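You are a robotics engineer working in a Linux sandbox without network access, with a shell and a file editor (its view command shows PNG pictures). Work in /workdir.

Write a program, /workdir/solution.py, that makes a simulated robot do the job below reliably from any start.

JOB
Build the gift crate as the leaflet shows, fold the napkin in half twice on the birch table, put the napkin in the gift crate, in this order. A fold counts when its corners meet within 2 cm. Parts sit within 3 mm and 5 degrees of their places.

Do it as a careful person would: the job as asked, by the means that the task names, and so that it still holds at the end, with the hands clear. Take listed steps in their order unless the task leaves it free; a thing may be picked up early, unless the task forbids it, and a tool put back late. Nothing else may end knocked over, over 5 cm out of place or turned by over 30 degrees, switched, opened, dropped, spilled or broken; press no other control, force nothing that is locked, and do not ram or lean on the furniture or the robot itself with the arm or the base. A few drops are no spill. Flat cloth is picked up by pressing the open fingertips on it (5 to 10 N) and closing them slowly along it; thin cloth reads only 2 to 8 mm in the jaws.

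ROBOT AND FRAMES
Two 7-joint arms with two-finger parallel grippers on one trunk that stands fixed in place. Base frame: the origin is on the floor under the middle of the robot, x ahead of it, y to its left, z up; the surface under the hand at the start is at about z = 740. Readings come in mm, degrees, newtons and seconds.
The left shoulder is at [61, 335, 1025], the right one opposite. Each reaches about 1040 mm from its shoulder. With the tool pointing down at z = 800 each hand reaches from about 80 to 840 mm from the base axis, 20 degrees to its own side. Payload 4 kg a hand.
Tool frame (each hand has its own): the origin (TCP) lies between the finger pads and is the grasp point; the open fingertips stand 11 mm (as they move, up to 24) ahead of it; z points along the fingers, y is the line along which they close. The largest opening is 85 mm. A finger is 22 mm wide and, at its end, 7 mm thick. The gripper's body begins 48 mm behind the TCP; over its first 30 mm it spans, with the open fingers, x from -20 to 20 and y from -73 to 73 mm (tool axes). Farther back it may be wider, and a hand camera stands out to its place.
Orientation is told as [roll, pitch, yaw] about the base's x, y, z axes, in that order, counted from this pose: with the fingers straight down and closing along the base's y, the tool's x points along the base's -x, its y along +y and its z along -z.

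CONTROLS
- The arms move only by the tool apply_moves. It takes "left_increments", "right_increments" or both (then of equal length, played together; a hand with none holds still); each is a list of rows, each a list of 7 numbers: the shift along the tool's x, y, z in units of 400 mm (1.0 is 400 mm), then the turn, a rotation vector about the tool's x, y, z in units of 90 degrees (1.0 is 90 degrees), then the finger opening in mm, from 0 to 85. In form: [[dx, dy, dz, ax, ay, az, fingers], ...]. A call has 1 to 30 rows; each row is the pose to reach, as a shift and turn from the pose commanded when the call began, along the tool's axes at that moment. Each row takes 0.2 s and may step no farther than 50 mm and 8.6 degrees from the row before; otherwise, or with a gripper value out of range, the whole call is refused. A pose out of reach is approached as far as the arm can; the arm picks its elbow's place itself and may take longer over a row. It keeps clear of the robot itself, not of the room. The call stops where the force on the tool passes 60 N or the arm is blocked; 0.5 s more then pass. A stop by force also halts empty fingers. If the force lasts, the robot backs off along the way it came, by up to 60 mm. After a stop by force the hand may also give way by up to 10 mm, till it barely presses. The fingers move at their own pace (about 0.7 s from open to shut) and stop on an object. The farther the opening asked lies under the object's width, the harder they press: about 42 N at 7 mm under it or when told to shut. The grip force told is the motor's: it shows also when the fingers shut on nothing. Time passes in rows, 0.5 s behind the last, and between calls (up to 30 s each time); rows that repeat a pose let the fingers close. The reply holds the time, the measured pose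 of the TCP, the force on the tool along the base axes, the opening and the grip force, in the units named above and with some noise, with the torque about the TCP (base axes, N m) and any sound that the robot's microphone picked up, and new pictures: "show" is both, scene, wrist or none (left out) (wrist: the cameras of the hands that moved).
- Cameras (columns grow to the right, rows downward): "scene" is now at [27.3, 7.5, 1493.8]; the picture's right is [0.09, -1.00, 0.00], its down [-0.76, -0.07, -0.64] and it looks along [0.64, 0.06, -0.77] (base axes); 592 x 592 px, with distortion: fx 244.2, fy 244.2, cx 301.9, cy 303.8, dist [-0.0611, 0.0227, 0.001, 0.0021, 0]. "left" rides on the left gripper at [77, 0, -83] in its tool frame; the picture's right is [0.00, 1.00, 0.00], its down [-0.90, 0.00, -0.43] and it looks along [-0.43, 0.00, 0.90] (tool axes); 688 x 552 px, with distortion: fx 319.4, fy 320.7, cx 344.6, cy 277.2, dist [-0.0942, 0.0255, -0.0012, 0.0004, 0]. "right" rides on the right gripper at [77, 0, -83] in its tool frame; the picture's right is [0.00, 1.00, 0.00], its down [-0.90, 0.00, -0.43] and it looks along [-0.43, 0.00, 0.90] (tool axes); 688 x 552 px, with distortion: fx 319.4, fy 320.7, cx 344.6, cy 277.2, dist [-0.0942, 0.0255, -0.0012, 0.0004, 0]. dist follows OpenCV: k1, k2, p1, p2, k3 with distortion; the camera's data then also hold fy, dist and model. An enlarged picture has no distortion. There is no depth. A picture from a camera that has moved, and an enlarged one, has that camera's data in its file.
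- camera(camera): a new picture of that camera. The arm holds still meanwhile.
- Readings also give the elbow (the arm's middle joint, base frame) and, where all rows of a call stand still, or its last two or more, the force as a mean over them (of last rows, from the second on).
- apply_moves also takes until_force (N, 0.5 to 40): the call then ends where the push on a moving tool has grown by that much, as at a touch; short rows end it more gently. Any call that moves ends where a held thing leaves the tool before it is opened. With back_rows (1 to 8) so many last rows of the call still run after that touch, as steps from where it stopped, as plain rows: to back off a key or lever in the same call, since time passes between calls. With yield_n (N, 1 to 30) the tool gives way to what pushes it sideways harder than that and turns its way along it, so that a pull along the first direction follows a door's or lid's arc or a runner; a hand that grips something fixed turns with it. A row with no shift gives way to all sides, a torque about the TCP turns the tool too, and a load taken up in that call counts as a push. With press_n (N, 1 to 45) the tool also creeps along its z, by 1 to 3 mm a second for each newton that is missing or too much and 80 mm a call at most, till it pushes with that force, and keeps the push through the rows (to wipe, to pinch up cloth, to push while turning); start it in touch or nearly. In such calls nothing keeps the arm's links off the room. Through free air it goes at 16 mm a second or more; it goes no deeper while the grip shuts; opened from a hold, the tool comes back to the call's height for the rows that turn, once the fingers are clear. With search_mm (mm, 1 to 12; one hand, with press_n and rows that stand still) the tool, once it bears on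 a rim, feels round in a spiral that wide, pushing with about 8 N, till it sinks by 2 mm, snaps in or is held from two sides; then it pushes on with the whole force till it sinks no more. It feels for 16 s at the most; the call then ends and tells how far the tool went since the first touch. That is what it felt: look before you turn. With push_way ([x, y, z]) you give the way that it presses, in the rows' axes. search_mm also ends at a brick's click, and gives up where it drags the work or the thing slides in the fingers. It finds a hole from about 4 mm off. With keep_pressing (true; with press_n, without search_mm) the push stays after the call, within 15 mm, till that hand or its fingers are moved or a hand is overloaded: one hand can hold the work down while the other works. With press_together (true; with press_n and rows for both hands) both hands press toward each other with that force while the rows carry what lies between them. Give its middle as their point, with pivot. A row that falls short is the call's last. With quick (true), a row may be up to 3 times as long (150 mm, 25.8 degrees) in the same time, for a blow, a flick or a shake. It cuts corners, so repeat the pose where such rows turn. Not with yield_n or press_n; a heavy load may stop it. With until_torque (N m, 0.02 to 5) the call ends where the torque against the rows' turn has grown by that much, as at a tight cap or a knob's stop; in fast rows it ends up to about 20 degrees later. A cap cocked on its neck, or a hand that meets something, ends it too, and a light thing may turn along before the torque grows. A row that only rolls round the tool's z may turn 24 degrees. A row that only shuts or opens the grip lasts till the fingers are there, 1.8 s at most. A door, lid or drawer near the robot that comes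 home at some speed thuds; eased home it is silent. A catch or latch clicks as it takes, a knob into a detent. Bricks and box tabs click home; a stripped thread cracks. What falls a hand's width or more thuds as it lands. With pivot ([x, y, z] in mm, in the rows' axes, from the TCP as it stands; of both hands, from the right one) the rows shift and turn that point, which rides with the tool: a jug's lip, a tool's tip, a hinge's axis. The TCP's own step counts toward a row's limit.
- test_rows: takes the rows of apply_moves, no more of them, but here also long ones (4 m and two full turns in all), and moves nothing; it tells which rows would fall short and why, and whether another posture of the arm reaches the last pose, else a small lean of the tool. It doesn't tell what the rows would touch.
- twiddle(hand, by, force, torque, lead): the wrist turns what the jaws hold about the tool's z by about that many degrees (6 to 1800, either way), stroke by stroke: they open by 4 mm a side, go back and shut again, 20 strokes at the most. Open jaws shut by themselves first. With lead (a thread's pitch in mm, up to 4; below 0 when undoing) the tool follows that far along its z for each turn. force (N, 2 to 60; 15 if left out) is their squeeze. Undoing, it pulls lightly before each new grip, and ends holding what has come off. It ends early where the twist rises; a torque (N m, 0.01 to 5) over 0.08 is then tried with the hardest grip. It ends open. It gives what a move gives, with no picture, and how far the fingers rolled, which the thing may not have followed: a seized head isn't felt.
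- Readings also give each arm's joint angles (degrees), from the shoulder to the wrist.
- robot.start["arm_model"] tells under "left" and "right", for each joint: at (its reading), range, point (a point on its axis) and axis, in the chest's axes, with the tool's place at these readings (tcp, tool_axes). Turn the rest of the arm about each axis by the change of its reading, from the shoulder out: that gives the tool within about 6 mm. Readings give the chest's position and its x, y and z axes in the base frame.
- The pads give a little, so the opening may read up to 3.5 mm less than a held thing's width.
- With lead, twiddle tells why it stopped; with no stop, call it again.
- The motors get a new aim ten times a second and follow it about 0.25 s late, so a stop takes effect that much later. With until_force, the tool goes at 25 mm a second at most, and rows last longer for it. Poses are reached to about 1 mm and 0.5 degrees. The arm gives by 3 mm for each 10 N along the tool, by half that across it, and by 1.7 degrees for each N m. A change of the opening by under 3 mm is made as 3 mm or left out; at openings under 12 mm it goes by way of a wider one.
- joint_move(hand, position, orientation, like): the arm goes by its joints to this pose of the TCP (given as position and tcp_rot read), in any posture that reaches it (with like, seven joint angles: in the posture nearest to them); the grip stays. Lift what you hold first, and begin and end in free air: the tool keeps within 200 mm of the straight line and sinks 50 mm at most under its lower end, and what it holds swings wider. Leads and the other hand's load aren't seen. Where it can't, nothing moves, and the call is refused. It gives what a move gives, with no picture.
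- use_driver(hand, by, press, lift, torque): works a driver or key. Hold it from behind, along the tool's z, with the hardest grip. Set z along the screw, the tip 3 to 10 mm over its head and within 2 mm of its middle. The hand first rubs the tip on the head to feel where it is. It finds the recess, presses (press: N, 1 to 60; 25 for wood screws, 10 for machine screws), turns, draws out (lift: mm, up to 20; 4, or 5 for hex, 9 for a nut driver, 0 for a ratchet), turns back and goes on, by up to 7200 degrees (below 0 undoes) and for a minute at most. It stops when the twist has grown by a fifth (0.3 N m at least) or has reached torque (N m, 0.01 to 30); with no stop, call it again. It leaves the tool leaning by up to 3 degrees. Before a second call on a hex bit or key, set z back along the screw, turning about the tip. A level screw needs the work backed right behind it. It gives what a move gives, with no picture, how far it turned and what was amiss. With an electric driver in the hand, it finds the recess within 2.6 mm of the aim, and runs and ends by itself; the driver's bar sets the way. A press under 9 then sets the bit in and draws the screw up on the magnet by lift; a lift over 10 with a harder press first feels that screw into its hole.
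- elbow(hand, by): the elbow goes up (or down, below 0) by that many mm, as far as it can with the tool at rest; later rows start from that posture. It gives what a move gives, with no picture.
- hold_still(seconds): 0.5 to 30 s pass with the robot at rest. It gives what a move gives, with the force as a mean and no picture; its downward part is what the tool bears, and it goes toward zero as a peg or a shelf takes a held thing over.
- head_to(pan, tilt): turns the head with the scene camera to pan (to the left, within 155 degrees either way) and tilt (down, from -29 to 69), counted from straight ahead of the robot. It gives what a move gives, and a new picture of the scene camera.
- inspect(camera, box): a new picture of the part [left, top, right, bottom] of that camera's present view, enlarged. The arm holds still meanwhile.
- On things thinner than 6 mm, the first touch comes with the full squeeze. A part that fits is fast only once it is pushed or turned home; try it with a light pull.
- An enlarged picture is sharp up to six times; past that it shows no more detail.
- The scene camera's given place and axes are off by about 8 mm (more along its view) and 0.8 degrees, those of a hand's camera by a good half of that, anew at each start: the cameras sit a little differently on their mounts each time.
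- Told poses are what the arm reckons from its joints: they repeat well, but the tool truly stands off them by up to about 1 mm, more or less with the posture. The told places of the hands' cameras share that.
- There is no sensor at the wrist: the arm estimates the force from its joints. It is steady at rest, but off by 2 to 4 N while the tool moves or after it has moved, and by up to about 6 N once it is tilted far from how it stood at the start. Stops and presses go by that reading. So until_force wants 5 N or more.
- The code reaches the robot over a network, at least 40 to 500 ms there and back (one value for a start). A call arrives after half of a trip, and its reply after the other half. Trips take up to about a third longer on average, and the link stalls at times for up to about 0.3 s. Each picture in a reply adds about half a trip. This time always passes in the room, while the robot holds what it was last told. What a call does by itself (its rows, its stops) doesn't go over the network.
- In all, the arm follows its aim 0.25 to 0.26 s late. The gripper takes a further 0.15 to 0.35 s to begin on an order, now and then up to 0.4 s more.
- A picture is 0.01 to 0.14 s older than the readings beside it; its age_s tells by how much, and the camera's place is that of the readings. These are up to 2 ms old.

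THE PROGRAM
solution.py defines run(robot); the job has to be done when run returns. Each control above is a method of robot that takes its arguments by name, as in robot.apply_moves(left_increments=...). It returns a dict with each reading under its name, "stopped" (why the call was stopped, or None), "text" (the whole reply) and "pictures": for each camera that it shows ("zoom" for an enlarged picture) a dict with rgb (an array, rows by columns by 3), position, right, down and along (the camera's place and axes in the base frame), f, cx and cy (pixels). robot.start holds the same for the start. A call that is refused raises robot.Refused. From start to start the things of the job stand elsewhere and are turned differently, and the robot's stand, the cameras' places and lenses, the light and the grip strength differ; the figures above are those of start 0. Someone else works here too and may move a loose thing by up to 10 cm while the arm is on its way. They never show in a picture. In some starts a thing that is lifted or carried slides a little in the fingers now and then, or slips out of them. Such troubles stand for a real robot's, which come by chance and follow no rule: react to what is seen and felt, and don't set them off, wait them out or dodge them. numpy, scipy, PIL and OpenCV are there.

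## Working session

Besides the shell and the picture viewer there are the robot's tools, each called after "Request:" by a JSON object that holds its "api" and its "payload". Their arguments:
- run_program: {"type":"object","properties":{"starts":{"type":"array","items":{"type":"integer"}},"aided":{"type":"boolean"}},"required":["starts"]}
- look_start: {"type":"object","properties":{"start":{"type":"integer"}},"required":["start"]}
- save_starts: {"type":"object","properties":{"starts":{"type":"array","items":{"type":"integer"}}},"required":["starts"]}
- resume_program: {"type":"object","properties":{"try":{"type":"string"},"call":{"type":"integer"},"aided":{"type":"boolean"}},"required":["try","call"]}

Start 0 reads:
time_s: 0.0
left_position: [531.8, 111.4, 990.4]
left_tcp_rot: [0.0, 0.0, 0.0]
left_ft_force: [0.0, 0.0, 0.0]
left_moment: [0.0, 0.0, 0.0]
left_grip_width: 85.1
left_finger_force: 0.1
left_joint angles: [5.9, 35.3, -34.3, 73.7, 19.5, 76.7, 140.4]
left_elbow: [300.2, 312.0, 1370.1]
right_position: [450.9, -303.3, 1058.6]
right_tcp_rot: [0.0, -0.1, 0.1]
right_ft_force: [0.0, 0.0, 0.0]
right_moment: [0.0, 0.0, 0.0]
right_grip_width: 85.1
right_finger_force: 0.0
right_joint angles: [-46.8, 35.5, -87.1, 89.5, 35.5, 88.7, 139.5]
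right_elbow: [215.1, -512.1, 1370.9]
chest position: [-0.0, -0.1, 1024.7]
chest axes: [[1.0, 0.0004, 0.0], [-0.0004, 1.0, 0.0], [0.0, 0.0, 1.0]]
head pan, tilt: [5.1, 50.0]
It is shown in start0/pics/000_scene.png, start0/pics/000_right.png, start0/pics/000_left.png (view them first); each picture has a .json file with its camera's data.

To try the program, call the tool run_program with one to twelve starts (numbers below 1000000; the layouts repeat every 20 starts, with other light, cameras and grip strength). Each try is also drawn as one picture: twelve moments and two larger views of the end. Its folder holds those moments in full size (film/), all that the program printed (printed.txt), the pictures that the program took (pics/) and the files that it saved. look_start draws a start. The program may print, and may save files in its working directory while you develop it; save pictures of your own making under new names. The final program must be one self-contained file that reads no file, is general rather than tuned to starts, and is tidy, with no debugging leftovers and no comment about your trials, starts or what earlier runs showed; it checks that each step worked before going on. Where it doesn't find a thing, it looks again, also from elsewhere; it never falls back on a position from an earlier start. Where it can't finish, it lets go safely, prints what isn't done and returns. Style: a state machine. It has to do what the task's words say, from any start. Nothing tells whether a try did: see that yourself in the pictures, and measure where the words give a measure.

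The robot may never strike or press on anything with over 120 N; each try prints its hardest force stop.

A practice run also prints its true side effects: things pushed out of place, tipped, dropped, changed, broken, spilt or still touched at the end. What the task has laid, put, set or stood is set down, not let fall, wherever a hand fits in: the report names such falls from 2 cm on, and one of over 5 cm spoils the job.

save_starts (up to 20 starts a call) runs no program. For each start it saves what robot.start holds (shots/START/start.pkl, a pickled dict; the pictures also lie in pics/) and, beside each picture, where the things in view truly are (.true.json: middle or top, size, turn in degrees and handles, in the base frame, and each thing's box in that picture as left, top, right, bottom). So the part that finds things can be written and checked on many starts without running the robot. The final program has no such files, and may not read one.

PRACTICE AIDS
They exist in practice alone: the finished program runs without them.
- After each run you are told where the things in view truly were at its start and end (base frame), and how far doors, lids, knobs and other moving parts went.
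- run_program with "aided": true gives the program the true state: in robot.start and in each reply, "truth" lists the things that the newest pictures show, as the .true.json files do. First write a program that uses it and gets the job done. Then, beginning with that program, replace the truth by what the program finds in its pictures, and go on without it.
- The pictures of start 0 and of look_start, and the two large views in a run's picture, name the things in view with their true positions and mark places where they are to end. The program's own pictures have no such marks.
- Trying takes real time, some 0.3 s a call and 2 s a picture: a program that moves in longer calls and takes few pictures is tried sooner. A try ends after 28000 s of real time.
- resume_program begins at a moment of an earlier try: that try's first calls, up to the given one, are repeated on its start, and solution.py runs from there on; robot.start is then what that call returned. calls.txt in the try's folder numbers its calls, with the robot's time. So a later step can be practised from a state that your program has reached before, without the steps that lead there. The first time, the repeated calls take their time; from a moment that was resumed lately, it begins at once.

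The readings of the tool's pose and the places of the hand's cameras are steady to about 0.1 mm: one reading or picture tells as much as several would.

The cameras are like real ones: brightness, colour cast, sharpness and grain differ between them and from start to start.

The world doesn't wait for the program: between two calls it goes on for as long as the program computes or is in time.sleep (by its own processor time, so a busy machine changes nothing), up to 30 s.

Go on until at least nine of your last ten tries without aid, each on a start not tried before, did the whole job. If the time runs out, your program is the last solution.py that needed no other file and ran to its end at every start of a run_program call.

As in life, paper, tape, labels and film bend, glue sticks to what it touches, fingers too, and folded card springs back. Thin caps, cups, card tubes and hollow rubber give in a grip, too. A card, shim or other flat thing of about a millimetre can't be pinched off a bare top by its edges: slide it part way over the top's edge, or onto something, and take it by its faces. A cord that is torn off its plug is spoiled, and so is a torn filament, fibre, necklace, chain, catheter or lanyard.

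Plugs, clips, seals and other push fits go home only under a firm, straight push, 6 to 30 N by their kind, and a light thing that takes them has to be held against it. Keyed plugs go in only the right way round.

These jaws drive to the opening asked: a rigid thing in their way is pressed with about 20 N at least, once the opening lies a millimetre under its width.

```bash
cd /workdir; ls -laR . | head -50; cat start0/pics/*.json; nproc; free -g; python3 -c "import cv2, scipy, numpy, sys; print(sys.version, cv2.__version__, scipy.__version__, numpy.__version__)"; pip list 2>/dev/null
```

```text
.:
total 16
drwxr-xr-x  4 agent agent 4096 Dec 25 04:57 .
drwxr-xr-x 22 root  root  4096 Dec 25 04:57 ..
drwxr-xr-x  2 agent agent 4096 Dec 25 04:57 pics
drwxr-xr-x  3 agent agent 4096 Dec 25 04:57 start0

./pics:
total 8
drwxr-xr-x 2 agent agent 4096 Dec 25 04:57 .
drwxr-xr-x 4 agent agent 4096 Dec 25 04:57 ..

./start0:
total 12
drwxr-xr-x 3 agent agent 4096 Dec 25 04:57 .
drwxr-xr-x 4 agent agent 4096 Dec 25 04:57 ..
drwxr-xr-x 2 agent agent 4096 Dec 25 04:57 pics

./start0/pics:
total 1644
drwxr-xr-x 2 agent agent   4096 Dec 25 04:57 .
drwxr-xr-x 3 agent agent   4096 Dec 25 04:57 ..
-rw-r--r-- 1 agent agent    273 Jan  1  1970 000_left.json
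-rw-r--r-- 1 agent agent 538984 Jan  1  1970 000_left.png
-rw-r--r-- 1 agent agent    273 Jan  1  1970 000_right.json
-rw-r--r-- 1 agent agent 566599 Jan  1  1970 000_right.png
-rw-r--r-- 1 agent agent    269 Jan  1  1970 000_scene.json
-rw-r--r-- 1 agent agent 551316 Jan  1  1970 000_scene.png
{"position": [454.8, 111.3, 1072.8], "right": [0.0028, 1.0, 0.0009], "down": [0.9027, -0.0029, 0.4303], "along": [0.4303, -0.0004, -0.9027], "f": 319.4, "cx": 344.6, "cy": 277.2, "fy": 320.7, "dist": [-0.0942, 0.0255, -0.0012, 0.0004, 0], "model": "radial", "age_s": 0.024}{"position": [373.6, -304.5, 1141.6], "right": [0.0018, 1.0, 0.0017], "down": [0.9024, -0.0024, 0.4309], "along": [0.4309, 0.0007, -0.9024], "f": 319.4, "cx": 344.6, "cy": 277.2, "fy": 320.7, "dist": [-0.0942, 0.0255, -0.0012, 0.0004, 0], "model": "radial", "age_s": 0.023}{"position": [27.3, 7.5, 1493.8], "right": [0.0898, -0.996, 0.0], "down": [-0.7634, -0.0688, -0.6423], "along": [0.6397, 0.0577, -0.7665], "f": 244.2, "cx": 301.9, "cy": 303.8, "fy": 244.2, "dist": [-0.0611, 0.0227, 0.001, 0.0021, 0], "model": "radial", "age_s": 0.022}2
               total        used        free      shared  buff/cache   available
Mem:               3           0           3           0           0           3
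Swap:              0           0           0
3.13.15 (main, Aug  5 2026, 12:25:43) [GCC 15.3.0] 4.12.0 1.16.1 2.3.5
```

View /workdir/start0/pics/000_scene.png

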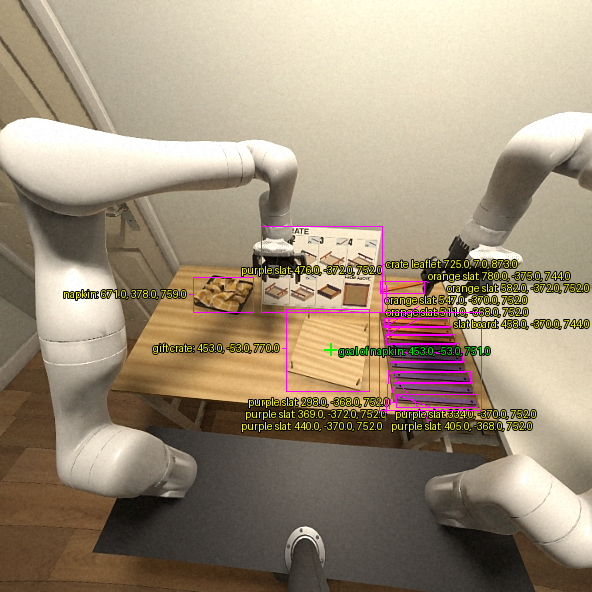

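View /workdir/start0/pics/000_left.png

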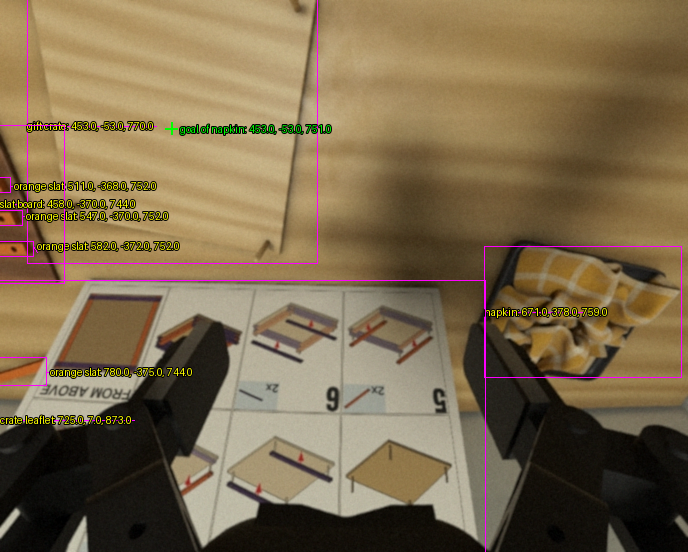

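View /workdir/start0/pics/000_right.png

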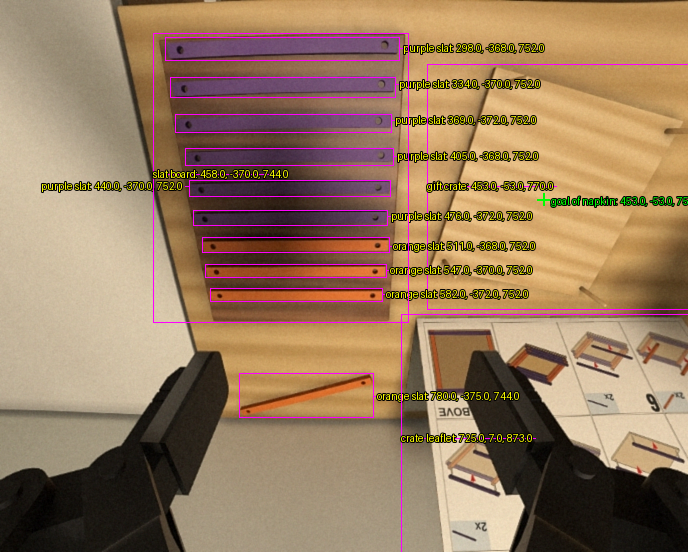

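Request:
{"api": "save_starts", "payload": {"starts": [0,1,2,3,4,5,6,7,8,9,10,11,12,13,14,15,16,17,18,19]}}

```text
shots/0: start.pkl, pics/000_scene.true.json, pics/000_right.true.json, pics/000_left.true.json
shots/1: start.pkl, pics/000_scene.true.json, pics/000_right.true.json, pics/000_left.true.json
shots/2: start.pkl, pics/000_scene.true.json, pics/000_right.true.json, pics/000_left.true.json
shots/3: start.pkl, pics/000_scene.true.json, pics/000_right.true.json, pics/000_left.true.json
shots/4: start.pkl, pics/000_scene.true.json, pics/000_right.true.json, pics/000_left.true.json
shots/5: start.pkl, pics/000_scene.true.json, pics/000_right.true.json, pics/000_left.true.json
shots/6: start.pkl, pics/000_scene.true.json, pics/000_right.true.json, pics/000_left.true.json
shots/7: start.pkl, pics/000_scene.true.json, pics/000_right.true.json, pics/000_left.true.json
shots/8: start.pkl, pics/000_scene.true.json, pics/000_right.true.json, pics/000_left.true.json
shots/9: start.pkl, pics/000_scene.true.json, pics/000_right.true.json, pics/000_left.true.json
shots/10: start.pkl, pics/000_scene.true.json, pics/000_right.true.json, pics/000_left.true.json
shots/11: start.pkl, pics/000_scene.true.json, pics/000_right.true.json, pics/000_left.true.json
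shots/12: start.pkl, pics/000_scene.true.json, pics/000_right.true.json, pics/000_left.true.json
shots/13: start.pkl, pics/000_scene.true.json, pics/000_right.true.json, pics/000_left.true.json
shots/14: start.pkl, pics/000_scene.true.json, pics/000_right.true.json, pics/000_left.true.json
shots/15: start.pkl, pics/000_scene.true.json, pics/000_right.true.json, pics/000_left.true.json
shots/16: start.pkl, pics/000_scene.true.json, pics/000_right.true.json, pics/000_left.true.json
shots/17: start.pkl, pics/000_scene.true.json, pics/000_right.true.json, pics/000_left.true.json
shots/18: start.pkl, pics/000_scene.true.json, pics/000_right.true.json, pics/000_left.true.json
shots/19: start.pkl, pics/000_scene.true.json, pics/000_right.true.json, pics/000_left.true.json
```

```bash
cd /workdir; ls -la shots/0 shots/0/pics; cat shots/0/pics/000_scene.true.json; echo; python3 -c "
import pickle
s=pickle.load(open('shots/0/start.pkl','rb'))
for k,v in s.items():
    if k=='pictures':
        for c,p in v.items(): print(c,{a:(b if a!='rgb' else b.shape) for a,b in p.items()})
    else: print(k,repr(v))
"
mkdir -p v; python3 -c "
from PIL import Image
for g in range(4):
    W=Image.new('RGB',(3*640,2*480))
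    for i in range(5):
        im=Image.open(f'shots/{g*5+i}/pics/000_scene.png'); print(g*5+i,im.size)
        w,h=im.size
        im=im.crop((int(w*.12),int(h*.25),int(w*.92),int(h*.85))).resize((640,480),Image.LANCZOS)
        W.paste(im,((i%3)*640,(i//3)*480))
    W.save(f'v/sc{g}.png')
"
```

```text
shots/0:
total 3272
drwxr-xr-x  3 agent agent    4096 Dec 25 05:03 .
drwxr-xr-x 22 agent agent    4096 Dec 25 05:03 ..
drwxr-xr-x  2 agent agent    4096 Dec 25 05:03 pics
-rw-r--r--  1 agent agent 3335055 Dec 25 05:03 start.pkl

shots/0/pics:
total 1700
drwxr-xr-x 2 agent agent   4096 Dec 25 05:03 .
drwxr-xr-x 3 agent agent   4096 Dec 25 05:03 ..
-rw-r--r-- 1 agent agent    273 Jan  1  1970 000_left.json
-rw-r--r-- 1 agent agent 555682 Jan  1  1970 000_left.png
-rw-r--r-- 1 agent agent   2583 Jan  1  1970 000_left.true.json
-rw-r--r-- 1 agent agent    273 Jan  1  1970 000_right.json
-rw-r--r-- 1 agent agent 580063 Jan  1  1970 000_right.png
-rw-r--r-- 1 agent agent   2735 Jan  1  1970 000_right.true.json
-rw-r--r-- 1 agent agent    269 Jan  1  1970 000_scene.json
-rw-r--r-- 1 agent agent 569277 Jan  1  1970 000_scene.png
-rw-r--r-- 1 agent agent   2770 Jan  1  1970 000_scene.true.json
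{"time_s": 0.0, "things": [{"name": "gift crate", "centre": [453.0, -53.0, 770.0], "size": [236.0, 236.0, 60.0], "yaw": -102.0, "tilt": 0, "foot_top_z": [740.0, 800.0], "box": [286, 309, 369, 391]}, {"name": "purple slat", "centre": [298.0, -368.0, 752.0], "size": [235.0, 14.0, 9.0], "yaw": -90.0, "tilt": 0, "foot_top_z": [748.0, 757.0], "box": [396, 394, 477, 407]}, {"name": "purple slat", "centre": [334.0, -370.0, 752.0], "size": [235.0, 14.0, 9.0], "yaw": -90.0, "tilt": 0, "foot_top_z": [748.0, 757.0], "box": [395, 382, 473, 394]}, {"name": "orange slat", "centre": [511.0, -368.0, 752.0], "size": [235.0, 14.0, 9.0], "yaw": -90.0, "tilt": 0, "foot_top_z": [748.0, 757.0], "box": [386, 334, 455, 344]}, {"name": "orange slat", "centre": [547.0, -370.0, 752.0], "size": [235.0, 14.0, 9.0], "yaw": -90.0, "tilt": 0, "foot_top_z": [748.0, 757.0], "box": [385, 326, 451, 335]}, {"name": "purple slat", "centre": [369.0, -372.0, 752.0], "size": [235.0, 14.0, 9.0], "yaw": -90.0, "tilt": 0, "foot_top_z": [748.0, 757.0], "box": [393, 371, 470, 383]}, {"name": "purple slat", "centre": [405.0, -368.0, 752.0], "size": [235.0, 14.0, 9.0], "yaw": -90.0, "tilt": 0, "foot_top_z": [748.0, 757.0], "box": [391, 361, 465, 372]}, {"name": "orange slat", "centre": [582.0, -372.0, 752.0], "size": [235.0, 14.0, 9.0], "yaw": -90.0, "tilt": 0, "foot_top_z": [748.0, 757.0], "box": [384, 318, 449, 327]}, {"name": "orange slat", "centre": [780.0, -375.0, 744.0], "size": [235.0, 14.0, 9.0], "yaw": -71.0, "tilt": 0, "foot_top_z": [740.0, 749.0], "box": [380, 281, 424, 293]}, {"name": "purple slat", "centre": [440.0, -370.0, 752.0], "size": [235.0, 14.0, 9.0], "yaw": -90.0, "tilt": 0, "foot_top_z": [748.0, 757.0], "box": [389, 352, 462, 362]}, {"name": "purple slat", "centre": [476.0, -372.0, 752.0], "size":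 [235.0, 14.0, 9.0], "yaw": -90.0, "tilt": 0, "foot_top_z": [748.0, 757.0], "box": [389, 343, 459, 353]}, {"name": "napkin", "centre": [671.0, 378.0, 759.0], "corners": [[576.0, 305.0, 756.0], [726.0, 270.0, 745.0], [768.0, 447.0, 745.0], [612.0, 483.0, 745.0]], "top_z": 795.0, "own_corners": [[612.0, 483.0, 745.0], [576.0, 305.0, 756.0], [726.0, 270.0, 745.0], [768.0, 447.0, 745.0]], "lies_open": 0.3, "box": [193, 277, 253, 312]}, {"name": "birch table", "top": [548.0, 50.0, 740.0], "size": [1170.0, 580.0], "yaw": -90.0}, {"name": "gift crate", "top": [453.0, -53.0, 751.0], "size": [192.0, 192.0], "yaw": -102.0}, {"name": "crate leaflet", "centre": [725.0, 7.0, 873.0], "size": [420.0, 193.0, 265.0], "yaw": -91.0, "tilt": 0, "foot_top_z": [740.0, 1005.0], "box": [261, 226, 382, 312]}, {"name": "slat board", "centre": [458.0, -370.0, 744.0], "size": [256.0, 344.0, 8.0], "yaw": -90.0, "tilt": 0, "foot_top_z": [740.0, 748.0], "box": [379, 312, 481, 410]}]}
stopped None
text 'time_s: 0.0\nleft_position: [531.8, 111.4, 990.4]\nleft_tcp_rot: [0.0, 0.0, 0.0]\nleft_ft_force: [0.0, 0.0, 0.0]\nleft_moment: [0.0, 0.0, 0.0]\nleft_grip_width: 85.1\nleft_finger_force: 0.1\nleft_joint angles: [5.9, 35.3, -34.3, 73.7, 19.5, 76.7, 140.4]\nleft_elbow: [300.2, 312.0, 1370.1]\nright_position: [450.9, -303.3, 1058.6]\nright_tcp_rot: [0.0, -0.1, 0.1]\nright_ft_force: [0.0, 0.0, 0.0]\nright_moment: [0.0, 0.0, 0.0]\nright_grip_width: 85.1\nright_finger_force: 0.0\nright_joint angles: [-46.8, 35.5, -87.1, 89.5, 35.5, 88.7, 139.5]\nright_elbow: [215.1, -512.1, 1370.9]\nchest position: [-0.0, -0.1, 1024.7]\nchest axes: [[1.0, 0.0004, 0.0], [-0.0004, 1.0, 0.0], [0.0, 0.0, 1.0]]\nhead pan, tilt: [5.1, 50.0]'
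time_s 0.0
left_position [531.8, 111.4, 990.4]
left_tcp_rot [0.0, 0.0, 0.0]
left_ft_force [0.0, 0.0, 0.0]
left_moment [0.0, 0.0, 0.0]
left_grip_width 85.1
left_finger_force 0.1
left_joint angles [5.9, 35.3, -34.3, 73.7, 19.5, 76.7, 140.4]
left_elbow [300.2, 312.0, 1370.1]
right_position [450.9, -303.3, 1058.6]
right_tcp_rot [0.0, -0.1, 0.1]
right_ft_force [0.0, 0.0, 0.0]
right_moment [0.0, 0.0, 0.0]
right_grip_width 85.1
right_finger_force 0.0
right_joint angles [-46.8, 35.5, -87.1, 89.5, 35.5, 88.7, 139.5]
right_elbow [215.1, -512.1, 1370.9]
chest position [-0.0, -0.1, 1024.7]
chest axes [[1.0, 0.0004, 0.0], [-0.0004, 1.0, 0.0], [0.0, 0.0, 1.0]]
head pan, tilt [5.1, 50.0]
scene {'position': array([  27.3,    7.5, 1493.8]), 'right': array([ 0.0898, -0.996 ,  0.    ]), 'down': array([-0.7634, -0.0688, -0.6423]), 'along': array([ 0.6397,  0.0577, -0.7665]), 'f': 244.2, 'cx': 301.9, 'cy': 303.8, 'fy': 244.2, 'dist': array([-0.0611,  0.0227,  0.001 ,  0.0021,  0.    ]), 'model': 'radial', 'age_s': 0.022, 'rgb': (592, 592, 3)}
right {'position': array([ 373.6, -304.5, 1141.6]), 'right': array([0.0018, 1.    , 0.0017]), 'down': array([ 0.9024, -0.0024,  0.4309]), 'along': array([ 4.309e-01,  7.000e-04, -9.024e-01]), 'f': 319.4, 'cx': 344.6, 'cy': 277.2, 'fy': 320.7, 'dist': array([-0.0942,  0.0255, -0.0012,  0.0004,  0.    ]), 'model': 'radial', 'age_s': 0.023, 'rgb': (552, 688, 3)}
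left {'position': array([ 454.8,  111.3, 1072.8]), 'right': array([2.8e-03, 1.0e+00, 9.0e-04]), 'down': array([ 0.9027, -0.0029,  0.4303]), 'along': array([ 4.303e-01, -4.000e-04, -9.027e-01]), 'f': 319.4, 'cx': 344.6, 'cy': 277.2, 'fy': 320.7, 'dist': array([-0.0942,  0.0255, -0.0012,  0.0004,  0.    ]), 'model': 'radial', 'age_s': 0.024, 'rgb': (552, 688, 3)}
arm_model {'left': {'at': [5.89, 35.33, -34.28, 73.71, 19.54, 76.68, 140.36], 'range': [[-175.0, 175.0], [-126.0, 126.0], [-175.0, 175.0], [2.0, 145.0], [-175.0, 175.0], [-117.0, 117.0], [-175.0, 175.0]], 'point': [[60.0, 330.0, -128.4], [60.6, 335.3, 0.0], [182.2, 329.2, 171.6], [299.8, 311.8, 345.3], [452.6, 177.4, 299.5], [531.8, 111.5, 275.1], [531.8, 111.3, 107.7]], 'axis': [[0.0, 0.0, -1.0], [0.1027, 0.9947, 0.0], [0.5753, -0.0594, 0.8158], [0.5419, 0.7748, -0.3257], [0.7494, -0.6209, -0.2299], [0.6379, 0.7701, -0.0002], [0.0002, -0.0005, -1.0]], 'slides': [False, False, False, False, False, False, False], 'tcp': [531.8, 111.2, -34.4], 'tool_axes': [[-1.0, 0.0, -0.0002], [0.0, 1.0, -0.0005], [0.0002, -0.0005, -1.0]]}, 'right': {'at': [-46.82, 35.47, -87.14, 89.47, 35.46, 88.71, 139.51], 'range': [[-175.0, 175.0], [-126.0, 126.0], [-175.0, 175.0], [2.0, 145.0], [-175.0, 175.0], [-117.0, 117.0], [-175.0, 175.0]], 'point': [[60.0, -330.0, -128.4], [56.1, -333.7, 0.0], [135.0, -427.1, 171.3], [215.2, -512.1, 346.4], [370.2, -372.7, 345.6], [450.6, -303.7, 343.3], [450.7, -303.5, 175.9]], 'axis': [[0.0, 0.0, 1.0], [0.7293, 0.6842, 0.0], [-0.3971, 0.4232, -0.8144], [-0.5202, 0.6273, 0.5796], [-0.7598, -0.6499, 0.0214], [-0.65, 0.7599, -0.0005], [-0.0011, -0.0003, 1.0]], 'slides': [False, False, False, False, False, False, False], 'tcp': [450.8, -303.5, 33.8], 'tool_axes': [[-1.0, -0.0009, -0.0011], [-0.0009, 1.0,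 0.0003], [0.0011, 0.0003, -1.0]]}}
0 (592, 592)
1 (592, 592)
2 (592, 592)
3 (592, 592)
4 (592, 592)
5 (592, 592)
6 (592, 592)
7 (592, 592)
8 (592, 592)
9 (592, 592)
10 (592, 592)
11 (592, 592)
12 (592, 592)
13 (592, 592)
14 (592, 592)
15 (592, 592)
16 (592, 592)
17 (592, 592)
18 (592, 592)
19 (592, 592)
```

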